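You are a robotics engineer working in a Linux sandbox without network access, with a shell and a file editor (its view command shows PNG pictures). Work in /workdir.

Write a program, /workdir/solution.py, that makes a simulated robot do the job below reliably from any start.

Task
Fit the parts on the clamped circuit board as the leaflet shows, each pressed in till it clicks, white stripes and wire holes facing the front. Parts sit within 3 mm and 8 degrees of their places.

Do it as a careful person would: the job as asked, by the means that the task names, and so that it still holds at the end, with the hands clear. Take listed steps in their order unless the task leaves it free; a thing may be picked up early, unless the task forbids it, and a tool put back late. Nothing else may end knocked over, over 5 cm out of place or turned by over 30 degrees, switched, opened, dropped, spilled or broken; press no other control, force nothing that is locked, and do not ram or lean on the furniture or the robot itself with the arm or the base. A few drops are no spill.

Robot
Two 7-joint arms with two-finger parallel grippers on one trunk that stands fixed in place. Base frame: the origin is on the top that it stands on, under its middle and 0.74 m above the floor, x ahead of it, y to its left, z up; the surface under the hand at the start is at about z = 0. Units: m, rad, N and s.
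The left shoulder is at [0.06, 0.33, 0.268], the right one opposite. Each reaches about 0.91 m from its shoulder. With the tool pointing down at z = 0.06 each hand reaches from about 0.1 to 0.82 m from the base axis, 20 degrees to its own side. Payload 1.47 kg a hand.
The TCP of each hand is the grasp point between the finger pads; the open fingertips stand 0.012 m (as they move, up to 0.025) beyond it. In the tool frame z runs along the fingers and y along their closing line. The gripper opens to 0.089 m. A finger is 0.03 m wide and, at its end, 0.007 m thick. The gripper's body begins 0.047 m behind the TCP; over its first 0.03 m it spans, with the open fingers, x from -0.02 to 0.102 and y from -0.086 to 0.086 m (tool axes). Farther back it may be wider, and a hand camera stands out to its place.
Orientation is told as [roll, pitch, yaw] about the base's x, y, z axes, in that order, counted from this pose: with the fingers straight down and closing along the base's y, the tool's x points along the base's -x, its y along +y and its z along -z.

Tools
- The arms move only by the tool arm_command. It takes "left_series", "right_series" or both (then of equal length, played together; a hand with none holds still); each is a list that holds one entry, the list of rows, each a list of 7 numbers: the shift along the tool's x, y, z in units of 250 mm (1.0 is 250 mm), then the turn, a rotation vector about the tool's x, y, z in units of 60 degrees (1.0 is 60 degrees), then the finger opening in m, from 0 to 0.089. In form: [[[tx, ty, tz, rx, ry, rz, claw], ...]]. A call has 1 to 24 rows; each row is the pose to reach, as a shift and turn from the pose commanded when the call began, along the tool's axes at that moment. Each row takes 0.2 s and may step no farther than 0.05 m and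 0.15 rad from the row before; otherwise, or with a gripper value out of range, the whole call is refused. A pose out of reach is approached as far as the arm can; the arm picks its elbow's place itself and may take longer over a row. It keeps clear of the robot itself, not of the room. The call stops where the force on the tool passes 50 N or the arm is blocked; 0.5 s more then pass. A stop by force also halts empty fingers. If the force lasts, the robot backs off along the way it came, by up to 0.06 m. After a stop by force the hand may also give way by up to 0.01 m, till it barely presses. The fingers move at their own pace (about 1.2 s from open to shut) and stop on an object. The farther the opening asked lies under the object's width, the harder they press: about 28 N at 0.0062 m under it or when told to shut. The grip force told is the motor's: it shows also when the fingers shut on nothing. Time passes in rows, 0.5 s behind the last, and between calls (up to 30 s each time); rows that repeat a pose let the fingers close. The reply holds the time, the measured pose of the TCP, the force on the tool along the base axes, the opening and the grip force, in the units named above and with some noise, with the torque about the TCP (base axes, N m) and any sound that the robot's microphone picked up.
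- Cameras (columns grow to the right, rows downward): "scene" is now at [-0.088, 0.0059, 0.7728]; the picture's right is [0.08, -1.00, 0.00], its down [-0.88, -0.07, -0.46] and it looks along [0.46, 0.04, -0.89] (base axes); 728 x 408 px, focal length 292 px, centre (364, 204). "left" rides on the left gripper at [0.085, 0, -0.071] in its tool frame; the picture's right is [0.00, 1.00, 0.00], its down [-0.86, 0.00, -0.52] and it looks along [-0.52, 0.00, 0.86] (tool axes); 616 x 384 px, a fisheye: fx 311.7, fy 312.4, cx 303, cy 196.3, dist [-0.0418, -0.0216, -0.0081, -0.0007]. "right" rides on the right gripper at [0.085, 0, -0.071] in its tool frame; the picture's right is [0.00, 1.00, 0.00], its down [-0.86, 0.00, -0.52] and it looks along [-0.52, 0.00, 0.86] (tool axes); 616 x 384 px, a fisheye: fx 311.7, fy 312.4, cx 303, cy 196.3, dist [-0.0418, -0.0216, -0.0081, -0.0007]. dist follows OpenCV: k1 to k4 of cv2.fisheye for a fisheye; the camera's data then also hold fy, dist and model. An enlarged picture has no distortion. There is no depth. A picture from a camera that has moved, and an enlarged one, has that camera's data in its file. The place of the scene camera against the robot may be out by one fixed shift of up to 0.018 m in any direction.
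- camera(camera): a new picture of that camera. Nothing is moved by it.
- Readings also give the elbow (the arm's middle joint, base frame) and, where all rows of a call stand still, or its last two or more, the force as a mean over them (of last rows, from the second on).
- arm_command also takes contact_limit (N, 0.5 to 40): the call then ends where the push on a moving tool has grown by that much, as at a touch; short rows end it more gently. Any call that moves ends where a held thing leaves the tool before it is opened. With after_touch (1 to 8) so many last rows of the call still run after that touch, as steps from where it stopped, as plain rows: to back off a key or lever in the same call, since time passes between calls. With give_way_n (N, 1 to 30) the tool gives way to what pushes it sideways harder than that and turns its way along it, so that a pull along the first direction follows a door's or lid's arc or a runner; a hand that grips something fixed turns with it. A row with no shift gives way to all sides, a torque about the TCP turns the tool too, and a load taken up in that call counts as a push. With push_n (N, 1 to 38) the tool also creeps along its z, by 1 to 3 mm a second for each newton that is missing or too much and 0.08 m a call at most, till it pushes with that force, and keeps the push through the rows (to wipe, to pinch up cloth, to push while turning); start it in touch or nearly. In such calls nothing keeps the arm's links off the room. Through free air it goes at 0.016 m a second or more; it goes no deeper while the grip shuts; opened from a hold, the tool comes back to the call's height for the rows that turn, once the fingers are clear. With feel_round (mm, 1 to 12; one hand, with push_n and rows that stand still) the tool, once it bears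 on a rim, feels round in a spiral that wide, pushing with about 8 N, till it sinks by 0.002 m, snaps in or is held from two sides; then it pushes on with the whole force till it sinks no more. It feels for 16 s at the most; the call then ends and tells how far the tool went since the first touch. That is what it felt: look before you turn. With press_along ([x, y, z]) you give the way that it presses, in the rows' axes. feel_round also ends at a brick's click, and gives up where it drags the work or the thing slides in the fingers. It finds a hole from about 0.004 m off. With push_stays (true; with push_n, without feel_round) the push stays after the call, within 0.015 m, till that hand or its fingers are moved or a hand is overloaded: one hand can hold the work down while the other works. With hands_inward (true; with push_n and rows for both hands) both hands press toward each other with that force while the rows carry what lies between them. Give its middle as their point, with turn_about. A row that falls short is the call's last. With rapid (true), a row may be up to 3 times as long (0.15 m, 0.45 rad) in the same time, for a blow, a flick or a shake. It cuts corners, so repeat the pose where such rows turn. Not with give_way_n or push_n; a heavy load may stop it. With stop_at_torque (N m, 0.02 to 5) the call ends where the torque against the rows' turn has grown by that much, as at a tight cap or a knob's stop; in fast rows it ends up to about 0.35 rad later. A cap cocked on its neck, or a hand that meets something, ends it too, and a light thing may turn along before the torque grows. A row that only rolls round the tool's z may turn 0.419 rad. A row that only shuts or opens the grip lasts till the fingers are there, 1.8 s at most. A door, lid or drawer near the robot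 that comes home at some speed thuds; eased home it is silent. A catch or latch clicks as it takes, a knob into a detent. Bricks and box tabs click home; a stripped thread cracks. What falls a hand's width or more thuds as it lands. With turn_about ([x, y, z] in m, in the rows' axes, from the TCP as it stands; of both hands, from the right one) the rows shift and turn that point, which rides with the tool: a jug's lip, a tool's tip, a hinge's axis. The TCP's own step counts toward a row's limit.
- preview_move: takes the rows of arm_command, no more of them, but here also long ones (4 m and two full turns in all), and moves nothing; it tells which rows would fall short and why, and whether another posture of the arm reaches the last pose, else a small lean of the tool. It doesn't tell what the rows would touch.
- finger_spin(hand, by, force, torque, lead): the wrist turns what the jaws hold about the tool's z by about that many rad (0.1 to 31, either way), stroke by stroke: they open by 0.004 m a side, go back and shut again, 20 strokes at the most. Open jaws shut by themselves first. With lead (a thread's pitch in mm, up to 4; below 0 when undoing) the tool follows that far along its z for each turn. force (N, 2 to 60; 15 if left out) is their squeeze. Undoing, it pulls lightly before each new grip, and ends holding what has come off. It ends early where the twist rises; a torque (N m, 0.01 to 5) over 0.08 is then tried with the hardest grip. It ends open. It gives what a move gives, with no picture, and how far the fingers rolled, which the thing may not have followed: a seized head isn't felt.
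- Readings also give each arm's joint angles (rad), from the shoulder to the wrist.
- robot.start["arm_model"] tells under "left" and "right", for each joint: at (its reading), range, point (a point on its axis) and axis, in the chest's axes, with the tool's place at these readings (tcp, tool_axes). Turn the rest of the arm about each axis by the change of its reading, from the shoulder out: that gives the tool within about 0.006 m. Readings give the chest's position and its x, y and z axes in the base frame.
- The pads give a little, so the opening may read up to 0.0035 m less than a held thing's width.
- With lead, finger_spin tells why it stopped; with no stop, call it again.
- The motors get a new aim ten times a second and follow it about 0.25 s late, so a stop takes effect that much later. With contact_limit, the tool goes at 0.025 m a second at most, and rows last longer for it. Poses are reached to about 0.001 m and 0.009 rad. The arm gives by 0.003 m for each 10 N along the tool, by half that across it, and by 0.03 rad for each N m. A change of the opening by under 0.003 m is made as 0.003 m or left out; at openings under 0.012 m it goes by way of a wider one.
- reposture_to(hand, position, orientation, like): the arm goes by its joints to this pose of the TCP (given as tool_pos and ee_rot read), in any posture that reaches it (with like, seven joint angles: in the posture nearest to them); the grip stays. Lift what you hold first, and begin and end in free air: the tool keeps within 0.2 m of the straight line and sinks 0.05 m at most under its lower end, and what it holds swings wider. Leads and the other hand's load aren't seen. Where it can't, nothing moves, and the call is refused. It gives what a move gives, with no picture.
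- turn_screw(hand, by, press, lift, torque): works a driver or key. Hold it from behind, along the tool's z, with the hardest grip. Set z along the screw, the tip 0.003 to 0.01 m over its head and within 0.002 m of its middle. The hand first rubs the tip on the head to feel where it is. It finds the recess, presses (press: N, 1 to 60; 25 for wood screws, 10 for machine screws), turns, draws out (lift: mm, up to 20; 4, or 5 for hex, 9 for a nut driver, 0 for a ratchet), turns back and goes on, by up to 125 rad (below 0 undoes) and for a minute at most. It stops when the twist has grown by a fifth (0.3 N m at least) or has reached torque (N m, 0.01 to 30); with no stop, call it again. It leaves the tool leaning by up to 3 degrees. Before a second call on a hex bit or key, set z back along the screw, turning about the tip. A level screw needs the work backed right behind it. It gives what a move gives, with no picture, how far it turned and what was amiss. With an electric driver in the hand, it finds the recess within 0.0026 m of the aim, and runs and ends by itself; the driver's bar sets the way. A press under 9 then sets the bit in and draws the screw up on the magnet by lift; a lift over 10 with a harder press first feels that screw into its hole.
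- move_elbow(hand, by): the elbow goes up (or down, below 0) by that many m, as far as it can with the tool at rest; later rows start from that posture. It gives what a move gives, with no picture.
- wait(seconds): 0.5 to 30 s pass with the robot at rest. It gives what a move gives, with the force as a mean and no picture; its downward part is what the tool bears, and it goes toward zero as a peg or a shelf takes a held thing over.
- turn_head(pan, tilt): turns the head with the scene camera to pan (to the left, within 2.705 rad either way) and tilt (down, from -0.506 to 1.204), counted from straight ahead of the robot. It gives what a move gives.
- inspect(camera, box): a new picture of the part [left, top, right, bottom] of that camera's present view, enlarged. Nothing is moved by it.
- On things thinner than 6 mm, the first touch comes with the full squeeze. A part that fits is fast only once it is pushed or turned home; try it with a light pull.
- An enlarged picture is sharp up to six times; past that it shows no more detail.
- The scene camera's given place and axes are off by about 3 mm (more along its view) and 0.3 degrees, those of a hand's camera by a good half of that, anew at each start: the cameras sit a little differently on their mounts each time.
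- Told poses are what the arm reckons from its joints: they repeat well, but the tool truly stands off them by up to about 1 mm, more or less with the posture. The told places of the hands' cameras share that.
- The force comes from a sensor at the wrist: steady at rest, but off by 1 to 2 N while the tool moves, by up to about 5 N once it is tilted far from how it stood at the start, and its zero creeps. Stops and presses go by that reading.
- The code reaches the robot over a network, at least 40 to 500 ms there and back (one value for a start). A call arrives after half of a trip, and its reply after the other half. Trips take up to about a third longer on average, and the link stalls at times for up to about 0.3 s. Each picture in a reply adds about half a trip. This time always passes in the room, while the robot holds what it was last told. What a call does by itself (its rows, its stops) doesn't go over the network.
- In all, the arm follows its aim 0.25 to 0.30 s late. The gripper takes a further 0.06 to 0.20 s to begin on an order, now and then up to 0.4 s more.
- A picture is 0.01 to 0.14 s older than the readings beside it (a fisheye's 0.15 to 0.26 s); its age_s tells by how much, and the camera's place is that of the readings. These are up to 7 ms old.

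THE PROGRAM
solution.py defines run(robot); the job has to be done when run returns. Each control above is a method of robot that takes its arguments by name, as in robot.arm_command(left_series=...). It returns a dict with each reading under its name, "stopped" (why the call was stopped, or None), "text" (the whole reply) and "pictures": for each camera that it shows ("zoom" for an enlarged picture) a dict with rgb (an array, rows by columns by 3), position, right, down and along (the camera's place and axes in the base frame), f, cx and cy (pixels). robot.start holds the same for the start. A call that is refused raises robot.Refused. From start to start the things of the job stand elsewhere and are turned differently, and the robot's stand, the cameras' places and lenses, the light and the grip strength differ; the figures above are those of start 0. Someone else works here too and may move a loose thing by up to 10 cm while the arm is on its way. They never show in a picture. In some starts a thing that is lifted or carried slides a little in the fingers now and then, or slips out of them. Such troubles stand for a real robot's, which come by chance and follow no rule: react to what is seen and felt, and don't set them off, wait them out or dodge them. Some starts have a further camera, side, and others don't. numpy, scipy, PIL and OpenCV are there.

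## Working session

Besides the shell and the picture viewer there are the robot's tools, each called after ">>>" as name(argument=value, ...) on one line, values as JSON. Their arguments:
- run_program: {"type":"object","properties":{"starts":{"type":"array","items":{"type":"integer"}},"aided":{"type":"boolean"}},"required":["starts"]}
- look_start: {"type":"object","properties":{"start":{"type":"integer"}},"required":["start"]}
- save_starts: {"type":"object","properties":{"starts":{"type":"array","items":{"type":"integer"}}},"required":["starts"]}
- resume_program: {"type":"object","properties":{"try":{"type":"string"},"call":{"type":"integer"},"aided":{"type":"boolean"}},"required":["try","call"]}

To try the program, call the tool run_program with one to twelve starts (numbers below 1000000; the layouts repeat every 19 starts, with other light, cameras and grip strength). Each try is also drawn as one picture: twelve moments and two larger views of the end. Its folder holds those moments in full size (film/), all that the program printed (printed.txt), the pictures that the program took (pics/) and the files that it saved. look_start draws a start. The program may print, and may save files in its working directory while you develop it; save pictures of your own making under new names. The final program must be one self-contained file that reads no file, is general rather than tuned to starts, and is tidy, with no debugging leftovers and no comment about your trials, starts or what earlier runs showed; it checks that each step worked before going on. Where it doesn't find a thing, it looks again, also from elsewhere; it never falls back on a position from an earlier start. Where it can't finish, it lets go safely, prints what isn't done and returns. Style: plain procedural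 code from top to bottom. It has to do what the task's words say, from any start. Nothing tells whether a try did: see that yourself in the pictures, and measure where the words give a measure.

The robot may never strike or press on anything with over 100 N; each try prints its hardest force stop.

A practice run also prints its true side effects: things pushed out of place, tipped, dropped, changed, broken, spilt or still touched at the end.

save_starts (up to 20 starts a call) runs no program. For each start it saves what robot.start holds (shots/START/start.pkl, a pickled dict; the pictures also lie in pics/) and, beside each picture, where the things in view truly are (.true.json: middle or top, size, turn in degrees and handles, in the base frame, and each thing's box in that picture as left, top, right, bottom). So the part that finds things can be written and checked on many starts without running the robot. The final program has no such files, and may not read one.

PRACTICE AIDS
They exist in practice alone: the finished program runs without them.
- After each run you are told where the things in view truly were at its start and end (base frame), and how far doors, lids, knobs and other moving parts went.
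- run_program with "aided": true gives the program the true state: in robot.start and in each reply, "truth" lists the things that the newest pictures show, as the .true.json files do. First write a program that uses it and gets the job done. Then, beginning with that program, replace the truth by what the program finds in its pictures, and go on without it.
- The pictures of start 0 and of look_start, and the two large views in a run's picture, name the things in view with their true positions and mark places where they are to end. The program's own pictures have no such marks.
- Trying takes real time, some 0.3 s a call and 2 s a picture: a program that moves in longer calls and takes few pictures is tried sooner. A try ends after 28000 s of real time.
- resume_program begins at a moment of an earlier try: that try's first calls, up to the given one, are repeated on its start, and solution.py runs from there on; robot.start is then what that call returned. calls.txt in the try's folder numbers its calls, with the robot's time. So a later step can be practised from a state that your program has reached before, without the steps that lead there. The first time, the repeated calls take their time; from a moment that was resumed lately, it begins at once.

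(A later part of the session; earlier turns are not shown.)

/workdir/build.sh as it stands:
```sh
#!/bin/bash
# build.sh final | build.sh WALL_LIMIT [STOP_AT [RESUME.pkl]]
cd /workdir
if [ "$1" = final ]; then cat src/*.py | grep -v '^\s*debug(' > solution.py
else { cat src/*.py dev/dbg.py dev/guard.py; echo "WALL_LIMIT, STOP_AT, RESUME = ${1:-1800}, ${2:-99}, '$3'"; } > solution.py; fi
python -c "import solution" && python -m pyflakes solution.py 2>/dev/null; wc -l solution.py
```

>>> run_program(starts=[111,121,125,107,108,109])

```text
start 111: the program ran to its end; ended at 1240 s after 799 calls; force stops 0; side effects: none; picture: runs/055_start111/film.png
truly, at the start (base frame, m): mains terminal middle [0.501, 0.263, 0.007], turned -28.0 degrees; film capacitor middle [0.334, -0.454, 0.006], turned -79.0 degrees; ring choke middle [0.081, 0.21, 0.009], turned -53.0 degrees; dimming module middle [0.113, -0.178, 0.008], turned -104.0 degrees; bulk capacitor middle [0.095, 0.148, 0.011], turned -102.0 degrees; bulk capacitor middle [0.152, 0.179, 0.011], turned -164.0 degrees; power transformer middle [0.436, -0.195, 0.019], turned 33.0 degrees; transistor cooler middle [0.427, -0.066, 0.008], turned -119.0 degrees; output capacitor middle [0.301, -0.36, 0.008], turned -85.0 degrees; output capacitor middle [0.455, -0.27, 0.008], turned 89.0 degrees; output terminal middle [0.186, -0.411, 0.007], turned 80.0 degrees; right kitting block middle [0.343, -0.279, 0.006], turned -98.0 degrees; leaflet middle [0.606, -0.021, 0.133], turned -82.0 degrees; left kitting block middle [0.32, 0.28, 0.006], turned -90.0 degrees; board carton middle [0.66, -0.5, 0.06], turned -86.0 degrees
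truly, at the end (base frame, m): mains terminal middle [0.296, 0.092, 0.03], turned -90.0 degrees; film capacitor middle [0.358, 0.092, 0.031], turned -90.0 degrees; ring choke middle [0.358, 0.046, 0.035], turned -90.0 degrees; dimming module middle [0.3, 0.046, 0.03], turned -90.0 degrees; bulk capacitor middle [0.302, 0.002, 0.039], turned -90.0 degrees; bulk capacitor middle [0.36, 0.002, 0.039], turned -90.0 degrees; power transformer middle [0.356, -0.047, 0.036], turned -90.0 degrees; transistor cooler middle [0.296, -0.047, 0.036], turned -90.0 degrees; output capacitor middle [0.37, -0.096, 0.034], turned -90.0 degrees; output capacitor middle [0.334, -0.095, 0.034], turned -90.0 degrees; output terminal middle [0.296, -0.096, 0.03], turned -90.0 degrees
All parts are fitted and clicked home.

start 121: the program ran to its end; ended at 1949 s after 1217 calls; force stops 0; side effects: none; picture: runs/055_start121/film.png
truly, at the start (base frame, m): mains terminal middle [0.515, 0.052, 0.007], turned 114.0 degrees; film capacitor middle [0.239, -0.099, 0.006], turned 158.0 degrees; ring choke middle [0.154, 0.255, 0.009], turned -69.0 degrees; dimming module middle [0.164, -0.227, 0.008], turned 146.0 degrees; bulk capacitor middle [0.225, 0.302, 0.011], turned 45.0 degrees; bulk capacitor middle [0.461, 0.231, 0.027], turned -44.0 degrees; power transformer middle [0.627, -0.297, 0.017], turned 38.0 degrees; transistor cooler middle [0.532, 0.253, 0.008], turned 90.0 degrees; output capacitor middle [0.212, -0.189, 0.008], turned -75.0 degrees; output capacitor middle [0.306, -0.221, 0.008], turned 57.0 degrees; output terminal middle [0.49, -0.402, 0.007], turned 84.0 degrees; right kitting block middle [0.359, -0.326, 0.006], turned -89.0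 degrees; left kitting block middle [0.37, 0.23, 0.006], turned -90.0 degrees; leaflet middle [0.656, -0.018, 0.133], turned -87.0 degrees; board carton middle [0.71, -0.55, 0.06], turned -86.0 degrees
truly, at the end (base frame, m): mains terminal middle [0.346, 0.042, 0.03], turned -90.0 degrees; film capacitor middle [0.408, 0.042, 0.031], turned -90.0 degrees; ring choke middle [0.408, -0.004, 0.035], turned 89.0 degrees; dimming module middle [0.35, -0.004, 0.03], turned -90.0 degrees; bulk capacitor middle [0.41, -0.048, 0.039], turned -90.0 degrees; bulk capacitor middle [0.352, -0.048, 0.039], turned -90.0 degrees; power transformer middle [0.406, -0.097, 0.036], turned -90.0 degrees; transistor cooler middle [0.346, -0.097, 0.036], turned -90.0 degrees; output capacitor middle [0.42, -0.145, 0.034], turned -90.0 degrees; output capacitor middle [0.384, -0.146, 0.034], turned -90.0 degrees; output terminal middle [0.346, -0.146, 0.03], turned -90.0 degrees
All parts are fitted and clicked home.

start 125: the program ran to its end; ended at 1457 s after 891 calls; force stops 0; side effects: none; picture: runs/055_start125/film.png
truly, at the start (base frame, m): mains terminal middle [0.134, 0.18, 0.007], turned -98.0 degrees; film capacitor middle [0.279, -0.37, 0.02], turned -43.0 degrees; ring choke middle [0.39, 0.0, 0.015], turned -4.0 degrees; dimming module middle [0.235, -0.078, 0.008], turned -35.0 degrees; bulk capacitor middle [0.461, 0.033, 0.011], turned -28.0 degrees; bulk capacitor middle [0.18, 0.075, 0.011], turned 138.0 degrees; power transformer middle [0.446, -0.588, 0.017], turned 72.0 degrees; transistor cooler middle [0.346, 0.013, 0.011], turned -73.0 degrees; output capacitor middle [0.399, -0.292, 0.016], turned 174.0 degrees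; output capacitor middle [0.248, -0.31, 0.008], turned -118.0 degrees; output terminal middle [0.244, -0.187, 0.007], turned 23.0 degrees; leaflet middle [0.627, -0.091, 0.133], turned -87.0 degrees; right kitting block middle [0.382, -0.444, 0.006], turned -88.0 degrees; left kitting block middle [0.37, 0.13, 0.006], turned -90.0 degrees; board carton middle [0.71, -0.65, 0.06], turned -86.0 degrees
truly, at the end (base frame, m): mains terminal middle [0.346, -0.058, 0.03], turned -90.0 degrees; film capacitor middle [0.408, -0.058, 0.031], turned -90.0 degrees; ring choke middle [0.408, -0.104, 0.035], turned -90.0 degrees; dimming module middle [0.35, -0.104, 0.03], turned -90.0 degrees; bulk capacitor middle [0.352, -0.148, 0.039], turned -90.0 degrees; bulk capacitor middle [0.41, -0.148, 0.039], turned -90.0 degrees; power transformer middle [0.406, -0.197, 0.036], turned -90.0 degrees; transistor cooler middle [0.346, -0.197, 0.036], turned -90.0 degrees; output capacitor middle [0.384, -0.245, 0.034], turned -90.0 degrees; output capacitor middle [0.42, -0.246, 0.034], turned -90.0 degrees; output terminal middle [0.346, -0.246, 0.03], turned -90.0 degrees; right kitting block middle [0.382, -0.444, 0.006], turned -88.0 degrees
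All parts are fitted and clicked home.

start 107: the program ran to its end; ended at 1354 s after 791 calls; force stops 0; side effects: none; picture: runs/055_start107/film.png
truly, at the start (base frame, m): mains terminal middle [0.169, 0.231, 0.007], turned 119.0 degrees; film capacitor middle [0.279, 0.095, 0.006], turned -147.0 degrees; ring choke middle [0.191, 0.371, 0.009], turned -152.0 degrees; dimming module middle [0.331, 0.006, 0.016], turned -109.0 degrees; bulk capacitor middle [0.509, 0.157, 0.011], turned 48.0 degrees; bulk capacitor middle [0.516, 0.291, 0.011], turned 50.0 degrees; power transformer middle [0.457, -0.285, 0.017], turned -64.0 degrees; transistor cooler middle [0.218, 0.17, 0.008], turned 30.0 degrees; output capacitor middle [0.527, -0.083, 0.008], turned 43.0 degrees; output capacitor middle [0.486, -0.229, 0.008], turned 36.0 degrees; output terminal middle [0.192, 0.031, 0.007], turned -127.0 degrees; right kitting block middle [0.37, -0.13, 0.006], turned -90.0 degrees; left kitting block middle [0.37, 0.43, 0.006], turned -90.0 degrees; leaflet middle [0.665, 0.154, 0.133], turned -89.0 degrees
truly, at the end (base frame, m): mains terminal middle [0.346, 0.242, 0.03], turned -90.0 degrees; film capacitor middle [0.408, 0.242, 0.031], turned -90.0 degrees; ring choke middle [0.408, 0.196, 0.035], turned -89.0 degrees; dimming module middle [0.35, 0.196, 0.03], turned -90.0 degrees; bulk capacitor middle [0.41, 0.152, 0.039], turned -90.0 degrees; bulk capacitor middle [0.352, 0.152, 0.039], turned -90.0 degrees; power transformer middle [0.406, 0.103, 0.036], turned -90.0 degrees; transistor cooler middle [0.346, 0.103, 0.036], turned -91.0 degrees; output capacitor middle [0.42, 0.054, 0.034], turned -90.0 degrees;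 output capacitor middle [0.384, 0.054, 0.034], turned -90.0 degrees; output terminal middle [0.346, 0.054, 0.03], turned -90.0 degrees; left kitting block middle [0.37, 0.43, 0.006], turned -90.0 degrees
All parts are fitted and clicked home.

start 108: the program ran to its end; ended at 1831 s after 1026 calls; force stops 0; side effects: none; picture: runs/055_start108/film.png
truly, at the start (base frame, m): mains terminal middle [0.45, 0.017, 0.007], turned -57.0 degrees; film capacitor middle [0.466, -0.282, 0.006], turned 161.0 degrees; ring choke middle [0.431, 0.455, 0.009], turned -58.0 degrees; dimming module middle [0.18, -0.099, 0.008], turned 38.0 degrees; bulk capacitor middle [0.465, 0.17, 0.011], turned 136.0 degrees; bulk capacitor middle [0.118, 0.166, 0.011], turned -40.0 degrees; power transformer middle [0.162, -0.337, 0.017], turned -49.0 degrees; transistor cooler middle [0.189, 0.04, 0.008], turned -178.0 degrees; output capacitor middle [0.219, -0.012, 0.008], turned 70.0 degrees; output capacitor middle [0.231, -0.324, 0.008], turned -39.0 degrees; output terminal middle [0.497, -0.15, 0.007], turned -76.0 degrees; board carton middle [0.66, -0.45, 0.06], turned -86.0 degrees; leaflet middle [0.609, 0.114, 0.133], turned -91.0 degrees; left kitting block middle [0.32, 0.33, 0.006], turned -90.0 degrees; right kitting block middle [0.32, -0.23, 0.006], turned -90.0 degrees
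truly, at the end (base frame, m): mains terminal middle [0.296, 0.142, 0.03], turned -91.0 degrees; film capacitor middle [0.358, 0.142, 0.031], turned -90.0 degrees; ring choke middle [0.358, 0.096, 0.035], turned 90.0 degrees; dimming module middle [0.3, 0.096, 0.03], turned -90.0 degrees; bulk capacitor middle [0.302, 0.052, 0.039], turned -90.0 degrees; bulk capacitor middle [0.36, 0.053, 0.039], turned -90.0 degrees; power transformer middle [0.356, 0.003, 0.036], turned -90.0 degrees; transistor cooler middle [0.296, 0.003, 0.036], turned -89.0 degrees; output capacitor middle [0.37, -0.046, 0.034], turned -90.0 degrees; output capacitor middle [0.334, -0.046, 0.034], turned -90.0 degrees; output terminal middle [0.296, -0.046, 0.03], turned -90.0 degrees
All parts are fitted and clicked home.

start 109: the program ran to its end; ended at 1396 s after 852 calls; force stops 0; side effects: none; picture: runs/055_start109/film.png
truly, at the start (base frame, m): mains terminal middle [0.459, 0.027, 0.007], turned 168.0 degrees; film capacitor middle [0.469, -0.323, 0.006], turned -26.0 degrees; ring choke middle [0.389, 0.019, 0.013], turned -159.0 degrees; dimming module middle [0.413, -0.348, 0.012], turned -179.0 degrees; bulk capacitor middle [0.312, 0.284, 0.011], turned -118.0 degrees; bulk capacitor middle [0.095, 0.163, 0.011], turned -52.0 degrees; power transformer middle [0.212, -0.207, 0.017], turned 26.0 degrees; transistor cooler middle [0.248, -0.099, 0.008], turned 95.0 degrees; output capacitor middle [0.242, -0.327, 0.008], turned -95.0 degrees; output capacitor middle [0.408, -0.568, 0.008], turned -23.0 degrees; output terminal middle [0.199, -0.464, 0.007], turned 132.0 degrees; leaflet middle [0.617, -0.144, 0.133], turned -93.0 degrees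; left kitting block middle [0.37, 0.13, 0.006], turned -90.0 degrees; right kitting block middle [0.37, -0.432, 0.006], turned -90.0 degrees
truly, at the end (base frame, m): mains terminal middle [0.346, -0.058, 0.03], turned -90.0 degrees; film capacitor middle [0.408, -0.058, 0.031], turned -90.0 degrees; ring choke middle [0.408, -0.104, 0.035], turned -90.0 degrees; dimming module middle [0.35, -0.104, 0.03], turned -90.0 degrees; bulk capacitor middle [0.352, -0.148, 0.039], turned -90.0 degrees; bulk capacitor middle [0.41, -0.148, 0.039], turned -90.0 degrees; power transformer middle [0.406, -0.197, 0.036], turned -90.0 degrees; transistor cooler middle [0.346, -0.197, 0.036], turned -89.0 degrees; output capacitor middle [0.384, -0.246, 0.034], turned -90.0 degrees; output capacitor middle [0.42, -0.246, 0.034], turned -90.0 degrees; output terminal middle [0.346, -0.246, 0.03], turned -90.0 degrees; right kitting block middle [0.37, -0.433, 0.006], turned -90.0 degrees
All parts are fitted and clicked home.
```

```bash
cd /workdir; python dev/story.py '055*'; grep -h "closing" runs/055*/log.txt | awk '{s=0; for(i=1;i<=NF;i++) if ($i ~ /^-?[0-9]+$/ && i>1) {print $3,$4,$i; break}}' | sort -k3 -n | head -8
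```

```text
## 107
## 108
   0:main@32 E90 fooR i82 noway put MAP E67 E61 anyR put E90 anyR put E85 anyR put E82 fooR i72 i105 d0.2 h0 CLICK
   6:ring@542 E76 fooL i69 LOST MAP E78 fooL i78 noway LOST MAP E67 fooR i82 i47 i46 d-3.1 h0 CLICK
   8:tran@777 E154 anyR LOST MAP E169 anyR put E147 fooR i152 i187 d-0.2 h0 CLICK
## 109
   1:outp@109 E63 anyR put E62 anyR put E61 fooR i35 noway LOST MAP E56 anyL put E67 fooL i36 i76 d0.1 h0 CLICK
   6:ring@544 E89 fooL i69 i39 i45 d1.4 h0 h2 CLICK
   9:bulk@711 E108 fooR i62 i60 d-0.4 h0 h2 CLICK
## 111
   5:outp@377 E81 anyR put E75 fooR i35 i28 i29 d-2.4 h0 h2 CLICK
   6:ring@461 E82 anyL nopath E69 anyL put E77 fooR i86 i45 i48 d-1.8 h0 CLICK
   8:tran@609 E176 topR nopath rocked nopath i188 d-0.4 h0 CLICK
## 121
   3:film@228 E95 fooL badgrip e MAP E95 fooL i68 i64 LOST MAP E83 anyR put E85 fooL i70 i69 i71 d-1.3 h0 CLICK
   4:outp@427 E77 fooL i19 noway LOST MAP E62 fooR i33 i61 i64 d-2.1 h0 CLICK
   6:ring@622 E90 anyL refused refused put E74 fooR LOST MAP E85 fooR noway LOST MAP E78 fooR refused refused i78 i34 i38 d1.1 h0 h2 CLICK
   10:bulk@973 e MAP e E21 e MAP e E58 topL rocked rocked rocked badgrip e MAP E43 E38 anyL put E131 fooL i89 i74 d-0.1 h0 CLICK
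## 125
   0:main@32 E81 anyR refused put E92 fooR i67 i118 d0.0 h0 CLICK
   3:film@233 E59 anyL rocked rocked rocked rocked rocked rocked rocked rocked rocked badgrip E95 NOPLAN E79 E94 NOPLAN put E89 anyL put E99 fooL i67 i65 i73 d-1.8 h0 CLICK
   6:ring@566 E83 NOPLAN E114 E83 NOPLAN put E88 fooL i70 i36 i36 d3.8 h0 h2 CLICK
   10:bulk@814 E86 fooL i74 i69 i69 d-1.5 h0 h2 CLICK
output capacitor 12
output terminal 18
output terminal 23
output capacitor 24
output capacitor 25
output capacitor 26
output capacitor 26
transistor cooler 26
```

View /workdir/runs/055_start121/film.png

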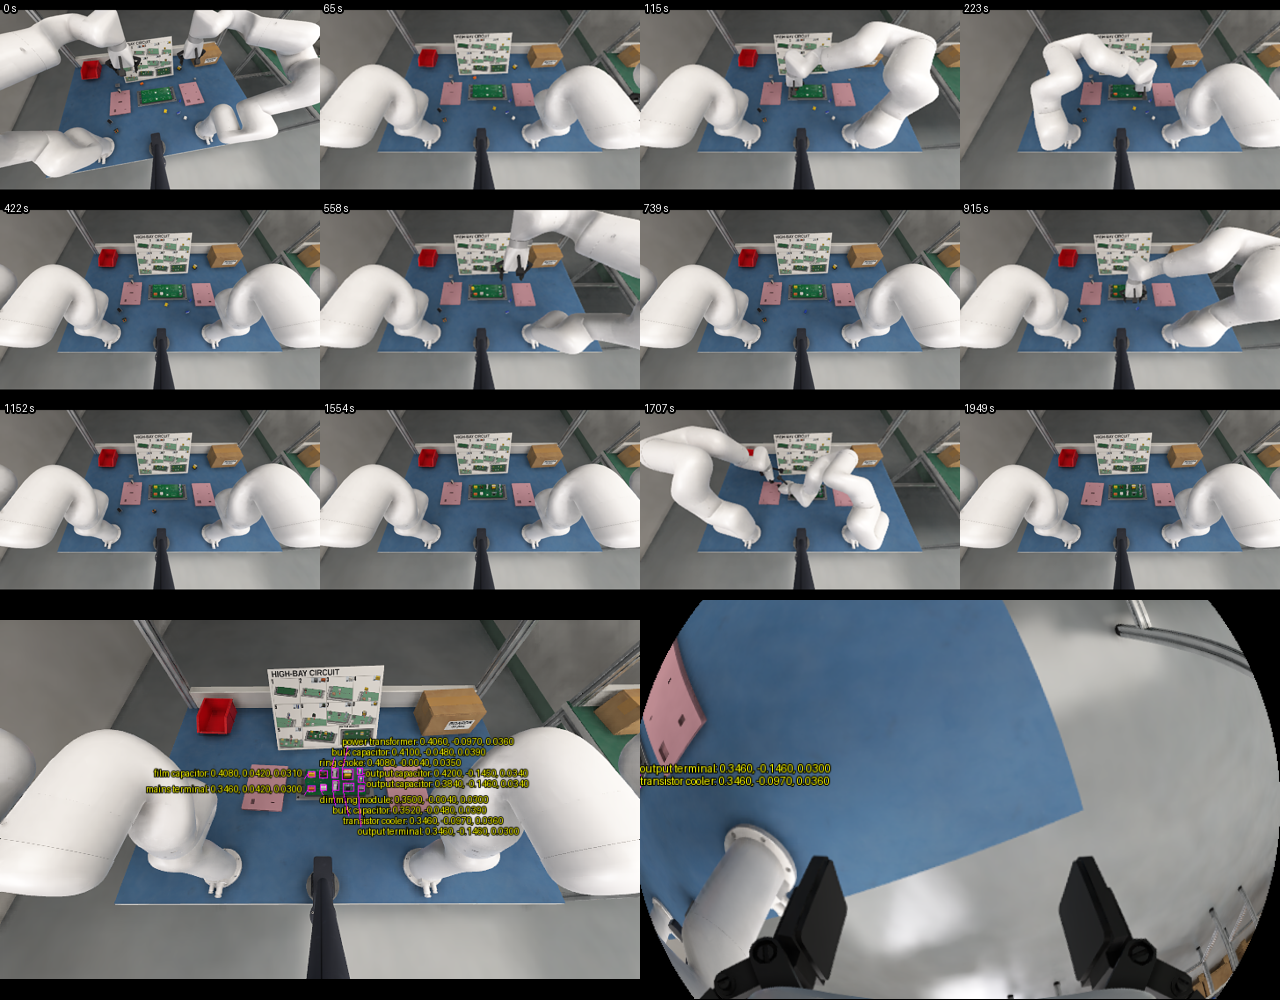

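```bash
cd /workdir; ./build.sh final; python - <<'E'
import re,ast,collections
s=open('solution.py').read(); t=ast.parse(s)
names=[n.name for n in t.body if isinstance(n,ast.FunctionDef)]+[x.id for n in t.body if isinstance(n,ast.Assign) for tg in n.targets for x in ast.walk(tg) if isinstance(x,ast.Name)]
use=collections.Counter(n.id for n in ast.walk(t) if isinstance(n,ast.Name) and isinstance(n.ctx,ast.Load))
print('unused',[n for n in names if not use[n]])
for f in ast.walk(t):
    if isinstance(f,ast.FunctionDef):
        st={n.id for n in ast.walk(f) if isinstance(n,ast.Name) and isinstance(n.ctx,ast.Store)}|{a.arg for a in f.args.args}
        ld={n.id for n in ast.walk(f) if isinstance(n,ast.Name) and isinstance(n.ctx,ast.Load)}
        if st-ld-{'_'}: print(f.name,st-ld-{'_'})
print(max(len(l) for l in s.splitlines()), sum(len(l)>130 for l in s.splitlines()))
print([l for l in s.splitlines() if re.search(r'debug|open\(|pickle|truth|trial|print\(',l)])
E
cat src/a_head.py src/b_models.py | head -190; cat src/f_calib.py
```

```text
2092 solution.py
unused ['on_plane', 'run']
take_aim {'count'}
out_of_place {'pose'}
144 11
['        while (trial := max((gain(spot + move), tuple(spot + move)) for move in moves))[0] > best:', '            best, spot = trial', '            trial = dict(cell, width={**cell["width"], hand: option["opening"]})', '            found = find_posture(trial, hand, way)', '            if found and (not stuck or any(holding_ways(trial, OTHER[hand], thing, found[1]))):', '        print("The robot refused a move:", refusal)', '        print("Not done: the circuit board was not found, so no part is fitted.")', '    print("Not done: " + ", ".join(missing) + " not fitted." if missing else "All parts are fitted and clicked home.")']
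"""Fit eleven through-hole parts on the clamped board, in the leaflet's order.

A lying part is taken by its pin end with one hand and passed to the other hand,
which takes it by its top. Poses come from fitting shape models to pictures.
A pose is a pair (position, rotation matrix); lengths are in m unless marked mm.
"""
import itertools

import cv2
import numpy as np
from scipy.optimize import least_squares
from scipy.sparse import csr_matrix
from scipy.spatial import ConvexHull
from scipy.spatial.transform import Rotation

MM = 0.001
HANDS = ("left", "right")
OTHER = {"left": "right", "right": "left"}
SIDE = {"left": 1, "right": -1}
UP = np.array([0.0, 0.0, 1.0])
TOOL_DOWN = np.diag([-1.0, 1.0, -1.0])


# ---------------------------------------------------------------- geometry

def turn(vector):
    return Rotation.from_rotvec(vector).as_matrix()


def turn_between(first, second):
    """Rotation vector, in the outer frame, that takes one rotation to the other."""
    return Rotation.from_matrix(second @ np.swapaxes(first, -1, -2)).as_rotvec()


def unit(vector):
    vector = np.asarray(vector, float)
    return vector / (np.linalg.norm(vector, axis=-1, keepdims=True) + 1e-12)


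def axes_from(x, z):
    """Rotation with the given z axis and its x axis as near to x as can be."""
    z = unit(z)
    x = unit(x - z * np.dot(x, z))
    return np.stack([x, np.cross(z, x), z], 1)


def compose(outer, inner):
    return outer[0] + outer[1] @ inner[0], outer[1] @ inner[1]


def invert(pose):
    return -pose[1].T @ pose[0], pose[1].T


def place(pose, points):
    return np.asarray(points) @ pose[1].T + pose[0]


def shifted(pose, by):
    return pose[0] + by, pose[1]


def rolled(pose, angle):
    """A pose turned about its own z axis."""
    return pose[0], pose[1] @ turn(UP * angle)


def box(pose, low, high):
    """Obstacle (middle, axes, half sizes) that spans low..high (mm) in a pose's frame."""
    low, high = np.array(low) * MM, np.array(high) * MM
    return place(pose, (low + high) / 2), pose[1], (high - low) / 2


def grown(boxes, margin):
    return [(middle, axes, half + margin) for middle, axes, half in boxes]


def box_distance(points, boxes):
    """Signed distance of each point to the nearest of the boxes."""
    nearest = np.full(points.shape[:-1], 1.0)
    for middle, axes, half in boxes:
        over = np.abs((points - middle) @ axes) - half
        outside = np.sqrt((np.maximum(over, 0) ** 2).sum(-1))
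        nearest = np.minimum(nearest, outside + np.minimum(over.max(-1), 0))
    return nearest


def corners_of(low, high):
    return np.array(list(itertools.product(*zip(low, high)))) * MM


def meets_boxes(eye, points, boxes):
    """Which of the lines of sight from an eye to the points, and a little beyond, meet one of the boxes."""
    met = np.zeros(points.shape[:-1], bool)
    for middle, axes, half in boxes:
        start, rate = (eye - middle) @ axes, (points - eye) @ axes + 1e-9
        near, far = (-half * np.sign(rate) - start) / rate, (half * np.sign(rate) - start) / rate
        met |= np.maximum(near.max(-1), 0) < np.minimum(far.min(-1), 1.04)
    return met


def meets_balls(eye, points, balls):
    """Which of the lines of sight from an eye to the points meet a ball (x, y, z, radius) that isn't close round the eye."""
    rays, met = unit(points - eye), np.zeros(points.shape[:-1], bool)
    for *middle, radius in balls:
        toward = middle - eye
        if toward @ toward > (radius + 0.02) ** 2:
            met |= rays @ toward > np.sqrt(toward @ toward - (radius + 0.003) ** 2)
    return met


# ---------------------------------------------------------------- shapes of the parts
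# A part's frame (mm): the origin is the middle of its underside, z is up and its front faces -y.

def block(paint, low, high, bevel=0.0):
    """A convex solid (paint, corner points): a box with bevelled edges."""
    middle, half = (np.array(high) + low) / 2, (np.array(high) - low) / 2
    return paint, np.array([middle + sign * (half - bevel + bevel * axis)
                            for sign in itertools.product((-1, 1), repeat=3) for axis in np.eye(3)])


def barrel(paint, profile, x=0.0, y=0.0, angles=np.arange(0, 360, 11.25)):
    """A convex solid of revolution about z, from its (radius, height) profile."""
    angles = np.radians(angles)
    return paint, np.array([(x + r * np.sin(a), y - r * np.cos(a), z) for r, z in profile for a in angles])


def lettering(top, inked, blank):
    """Strips (from x, to x) of a part's top that are printed on, and strips that are not."""
    return [block(paint, (a, -2, top - 1), (b, 2, top + 0.15))
            for paint, strips in (("ink", inked), ("blank", blank)) for a, b in strips]


def terminal(paint, length, screws):
    solids = [block(paint, (-length / 2, -7, 0), (length / 2, 7, 17), 0.8)]
    for x in screws:
        solids += [barrel("any", ((2.8, 16), (2.8, 17.3)), x, angles=np.arange(0, 360, 30)),
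                   block("hole", (x - 2.6, -7.3, 3), (x + 2.6, -6, 10))]
    return solids


def can(paint, radius, height):
    return [barrel(paint, ((radius - 0.8, 0), (radius, 0.8), (radius, height - 0.8), (radius - 0.8, height))),
            barrel("any", ((radius - 2, height - 1), (radius - 2, height + 0.3))),
            barrel("white", ((radius + 0.1, 1), (radius + 0.1, height - 0.7), (radius - 0.7, height + 0.1),
                             (radius - 2.2, height + 0.1)), angles=np.linspace(-33, 33, 7))]


def choke():
    winding = (5, -6.3), (11.9, -6.3), (12.3, -5.9), (12.3, 5.9), (11.9, 6.3), (5, 6.3)
    ring = [barrel("core", ((10.6, -5.5), (11.4, -4.7), (11.4, 4.7), (10.6, 5.5)), angles=np.arange(0, 360, 15)),
            barrel("any", ((6, -5.6), (6, 5.6)), angles=np.arange(0, 360, 22.5)),
            *(barrel("coil", winding, angles=side + np.linspace(-62, 62, 9)) for side in (90, 270))]
    return ([block("black", (-14, -10, 0), (14, 10, 4), 0.7)]
            + [(paint, points[:, [0, 2, 1]] + (0, 0, 16.2)) for paint, points in ring])


def cooler():
    screw = barrel("any", ((2.8, -8.3), (2.8, -7)), angles=np.arange(0, 360, 36))[1][:, [0, 2, 1]] + (0, 0, 16)
    return ([block("metal", (-17, -3, 0), (17, 0, 30), 0.4), block("black", (-8, -8, 0), (8, -2, 22), 0.6), ("any", screw)]
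            + [block("metal", (x - 0.6, -0.5, 0), (x + 0.6, 8, 30)) for x in np.linspace(-16.4, 16.4, 7)])


def transformer():
    return [block("black", (-18, -16, 0), (18, 16, 5.2), 0.8), block("black", (-19, -7, 4), (19, 7, 29), 1.2),
            block("yellow", (-12.8, -14.8, 7.3), (12.8, 14.8, 25.6), 1.5), block("white", (-15, -5, 28), (15, 5, 29.2)),
            *lettering(29.2, [(3.5, 6)], [(-6, -3.5)])]


def dimmer():
    return [block("white", (-11, -7.5, 0), (11, 7.5, 18), 0.55), *lettering(18, [(-1.3, 0.1), (6.7, 8)], [(-6, -4)])]


def film():
    return [block("yellow", (-13, -6, 0), (13, 6, 20), 0.6), *lettering(20, [(0.4, 1.6)], [(-2.7, -0.9)])]


SHAPES = {
    "mains terminal": (terminal("orange", 26, (-8, 0, 8)), ((-8, 0), (8, 0))),
    "output terminal": (terminal("grey", 18, (-4, 4)), ((-4, 0), (4, 0))),
    "dimming module": (dimmer(), ((-7, -3), (7, -3), (0, 3.5))),
    "film capacitor": (film(), ((-9, 0), (9, 0))),
    "output capacitor": (can("blue", 8, 25), ((-3.75, 0), (3.75, 0))),
    "ring choke": (choke(), ((-9, -5), (9, -5), (-9, 5), (9, 5))),
    "transistor cooler": (cooler(), ((-12, 3), (12, 3), (0, -4))),
    "transformer": (transformer(), ((-12, -11), (12, -11), (-6, 11), (6, 11))),
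    "bulk capacitor": (can("black", 11, 35), ((-5, 0), (5, 0))),
}
# How far up from its underside (mm) the fingers reach that hold a part by its foot.
FOOT = {"mains terminal": 6.5, "output terminal": 6.5, "dimming module": 7, "film capacitor": 8, "output capacitor": 10,


# ---------------------------------------------------------------- finding a hand camera's true place

def finger_model(width):
    """Shape of the fingers' ends in the tool frame."""
    tip, solids = finger_reach(width) / MM, []
    for side, (half, end, inner, outer, corner) in itertools.product((1, -1), ((14.6, -1, 0, 2, 2.4), (15.9, -0.3, 2, 6.85, 3))):
        solids.append(("black", np.array([
            (flank * (half - corner + corner * np.sin(angle)), side * (width / 2 / MM + y), z + way * corner * (np.cos(angle) - 1))
            for flank in (1, -1) for y in (inner, outer) for angle in np.radians([0, 30, 60, 90])
            for z, way in ((tip + end, 1), (tip - 38, -1))])))
    model = build_model(solids)
    x, y, z = model["edges"][:, :3].T / MM
    model["edges"] = model["edges"][(z > tip - 25) & ~((x > 0) & (np.abs(y) > width / 2 / MM + 5) & (z < tip - 8))]
    return model


def find_mount(views):
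    """The place of a hand's camera in the tool frame, judged by the fingers in its pictures."""
    model = finger_model(views[0]["width"])
    views = [dict(view, at=place(invert(view["tool"]), view["at"]), axes=view["tool"][1].T @ view["axes"]) for view in views]
    hold = np.diag([0, 0, 0, 1e3, 1e3, 1e3])

    def strength(pose):
        edges = visible_edges(model, views[0]["at"] - pose[0])
        return sum(find_edges(view, pose, edges, 0.4 * MM)[3] @ edges[2] for view in views)

    starts = np.array(list(itertools.product((-4, 0, 4), repeat=3))) * MM
    pose = max((refine(model, (start, np.eye(3)), views, (2.5, 1.2, 0.6), hold) for start in starts), key=strength)
    return views[0]["at"] - pose[0]
```

```bash
cd /workdir; sed -n 14,20p src/c_vision.py; grep -n "on_plane" dev/dbg.py dev/lib.py; awk 'length>126 && !/debug\(/ {print FILENAME": "FNR": "$0}' src/*.py; cat src/c_xboard.py
```

```text
def on_plane(view, pixels, height):
    """Where the rays through pixels meet a level plane."""
    slopes = (np.asarray(pixels, float) - view["centre"]) / view["f"]
    rays = np.concatenate([slopes, np.ones_like(slopes[..., :1])], -1) @ view["axes"].T
    return view["at"] + rays * (height - view["at"][2]) / np.minimum(rays[..., 2:], -1e-3)


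src/c_vision.py: 273:     """Refine each pose; returns (evidence, pose) of the best. Sinking into a solid box or standing on its head counts against it."""
src/c_vision.py: 293:     fits = {kind: best_fit(MODELS[kind], rough_poses(MODELS[kind], point, tables, solids, 10), views, (2, 1.2, 0.6), None, solids)
src/d_arms.py: 114:     others, other_radii = body_balls(cell, OTHER[hand], joints_of(cell, OTHER[hand]) if other_joints is None else other_joints)
src/f_calib.py: 8:     for side, (half, end, inner, outer, corner) in itertools.product((1, -1), ((14.6, -1, 0, 2, 2.4), (15.9, -0.3, 2, 6.85, 3))):
src/f_calib.py: 10:             (flank * (half - corner + corner * np.sin(angle)), side * (width / 2 / MM + y), z + way * corner * (np.cos(angle) - 1))
src/f_survey.py: 172:             if any(go_to(cell, hand, [aim_pose(point, heading + change, 0.35, 0.42)]) for change in (0, 0.6, -0.6, 1.2, -1.2)):
src/g_find.py: 36:     return not (meets_boxes(eye, around, grown(cell["tall"], -0.012)) | meets_balls(eye, around, trunk - (0, 0, 0, 0.01))).any()
src/g_find.py: 78:             if box_distance(thing["point"], [other["box"] for rival, other in zip(fits, things) if rival[0] > fit[0]]) > 0.006]
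src/g_find.py: 84:     return (model["round"] or "terminal" in kind) and evidence(model, pose, views) < evidence(model, rolled(pose, np.pi), views) + 11
src/h_grasp.py: 48:     return UP * model["top"] / 2 + np.outer(across, axes[:, 0]) + np.outer(depths, axes[:, 2]), 15 * depths - 1500 * across ** 2
src/h_grasp.py: 59:         return [(roll @ turn([slant - np.pi / 2, 0, 0]) @ from_top, 1 - 2.5 * abs(slant)) for roll in rolls for slant in (0, -0.2, 0.2)]
src/h_grasp.py: 117:     points = place((middle, axes), list(itertools.product(np.linspace(-0.08, 0.08, 7), np.linspace(-0.055, 0.055, 5), [half[2]])))
src/h_grasp.py: 250:     score, pose = best_fit(model, [thing["pose"]], [view], (2.5, 1.2, 0.6), stiffness(np.eye(3), (0.2, 0.2, 300), (300, 300, 30)))
src/h_grasp.py: 280:     for roll, hand in itertools.product(np.array([0, 2, 1, 3]) * np.pi / 2, sorted(HANDS, key=lambda hand: -SIDE[hand] * tips[1])):
src/h_grasp.py: 303:     beside = [other for other in cell["loose"] if other is not thing and np.linalg.norm(other["point"] - thing["point"]) < 0.06]
src/h_grasp.py: 330:     skews = [compose((middle, turn(angle * axes[:, axis])), shifted(fitted, -middle)) for axis in (0, 2) for angle in (-0.15, 0.15)]
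src/h_grasp.py: 337:         same, other = (best_fit(model, [rolled(fitted, roll) for roll in rolls], [view], (1, 0.5), hold) for rolls in ([0], others))
src/h_grasp.py: 394:             tool = point - rotation @ place(held["pose"], model["middle"]) * (1, 1, 0) - UP * (solid @ rotation[2]).min(), rotation
src/i_fit.py: 29:     if not (all(go_to(cell, hand, poses) and still_holds(cell, giver) for hand, poses in ways.items()) and look_in_hand(cell, giver)):
src/i_fit.py: 67:         if np.linalg.norm(tool_pose(cell, hand)[0] - hover[0]) > 0.02 or np.linalg.norm(tool_pose(cell, hand)[1] - hover[1]) > 0.3:
src/i_fit.py: 227:             score, pose = best_fit(MODELS[part["kind"]], [part["pose"]], own, (1.5, 0.8, 0.5), stiffness(np.eye(3), (3, 3, 3), (300, 300, 300)))


# ---------------------------------------------------------------- finding the board

def flatten(view, pose, half, pitch):
    """The picture as it lies in a pose's x-y plane, within half sizes (mm), at so many mm a pixel."""
    x, y = np.meshgrid(np.arange(-half[0], half[0] + pitch / 2, pitch), np.arange(-half[1], half[1] + pitch / 2, pitch))
    pixels = project(view, place(pose, np.stack([x, y, 0 * x], -1) * MM))
    return sample(view["rgb"], pixels), in_picture(view, pixels)


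def peak_near(scores, middle, reach):
    """Place (column, row; interpolated) and height of the highest score within a reach of a pixel."""
    low = np.round(middle).astype(int) - reach
    patch = scores[low[1]:low[1] + 2 * reach + 1, low[0]:low[0] + 2 * reach + 1]
    row, column = np.add(np.unravel_index(patch[1:-1, 1:-1].argmax(), (2 * reach - 1,) * 2), 1)
    before, after = patch[[row, row - 1], [column - 1, column]], patch[[row, row + 1], [column + 1, column]]
    fine = 0.5 * (after - before) / np.maximum(2 * patch[row, column] - before - after, 1e-6)
    return low + (column, row) + np.clip(fine, -1, 1), patch[row, column]


def find_rings(view, board, holes, reach, yaws=(0.0,)):
    """The holes whose solder rings show, and their pixels; the board may be off by a reach (mm)."""
    pitch = 0.25 if reach < 10 else 0.5
    half = np.array([125, 65]) + reach
    flat, inside = flatten(view, board, half, pitch)
    grid = np.arange(-3.5, 3.6, pitch)
    radius = np.hypot(grid, grid[:, None])
    ring = (np.clip(2 * (radius - 1.2), 0, 1) * np.clip(2 * (3.05 - radius), 0, 1)).astype(np.float32)
    scores = cv2.matchTemplate(flat[..., 0].astype(np.float32), ring, cv2.TM_CCOEFF_NORMED)
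    scores = np.pad(scores, len(grid) // 2) * cv2.erode(inside.astype(np.uint8), np.ones(ring.shape, np.uint8))
    broad, span = np.maximum(cv2.dilate(scores, np.ones((3, 3), np.uint8)), 0) ** 2, int(reach / pitch)
    best = -1, None
    for yaw in yaws:
        spots = np.round(((holes @ turn(UP * yaw).T)[:, :2] / MM + half) / pitch).astype(int)
        total = sum(broad[y - span:y + span + 1, x - span:x + span + 1] for x, y in spots)
        if total.max() > best[0]:
            best = total.max(), spots - span + np.unravel_index(total.argmax(), total.shape)[::-1]
    peaks = [peak_near(scores, spot, int(1.5 / pitch) + 1) for spot in best[1]]
    good = np.array([height > 0.65 for _, height in peaks])
    found = np.array([(*(spot * pitch - half), 0) for spot, _ in peaks]) * MM
    return holes[good], project(view, place(board, found[good]))


def fit_board(view, board, holes, pixels, hold):
    """The level board pose that puts holes at their pixels; hold ties its x, y, z and yaw to the given pose."""
    def posed(change):
        return board[0] + change[:3] * MM, turn(UP * change[3] / 100) @ board[1]

    def misses(change):
        points = place(posed(change), holes)
        scale = np.linalg.norm(points - view["at"], axis=1, keepdims=True) / view["f"] / MM
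        return np.concatenate([((project(view, points) - pixels) * scale).ravel(), change * hold])

    fit = least_squares(misses, np.zeros(4), loss="soft_l1", f_scale=0.15)
    return posed(fit.x), int((np.hypot(*fit.fun[:-4].reshape(-1, 2).T) < 0.5).sum())
```

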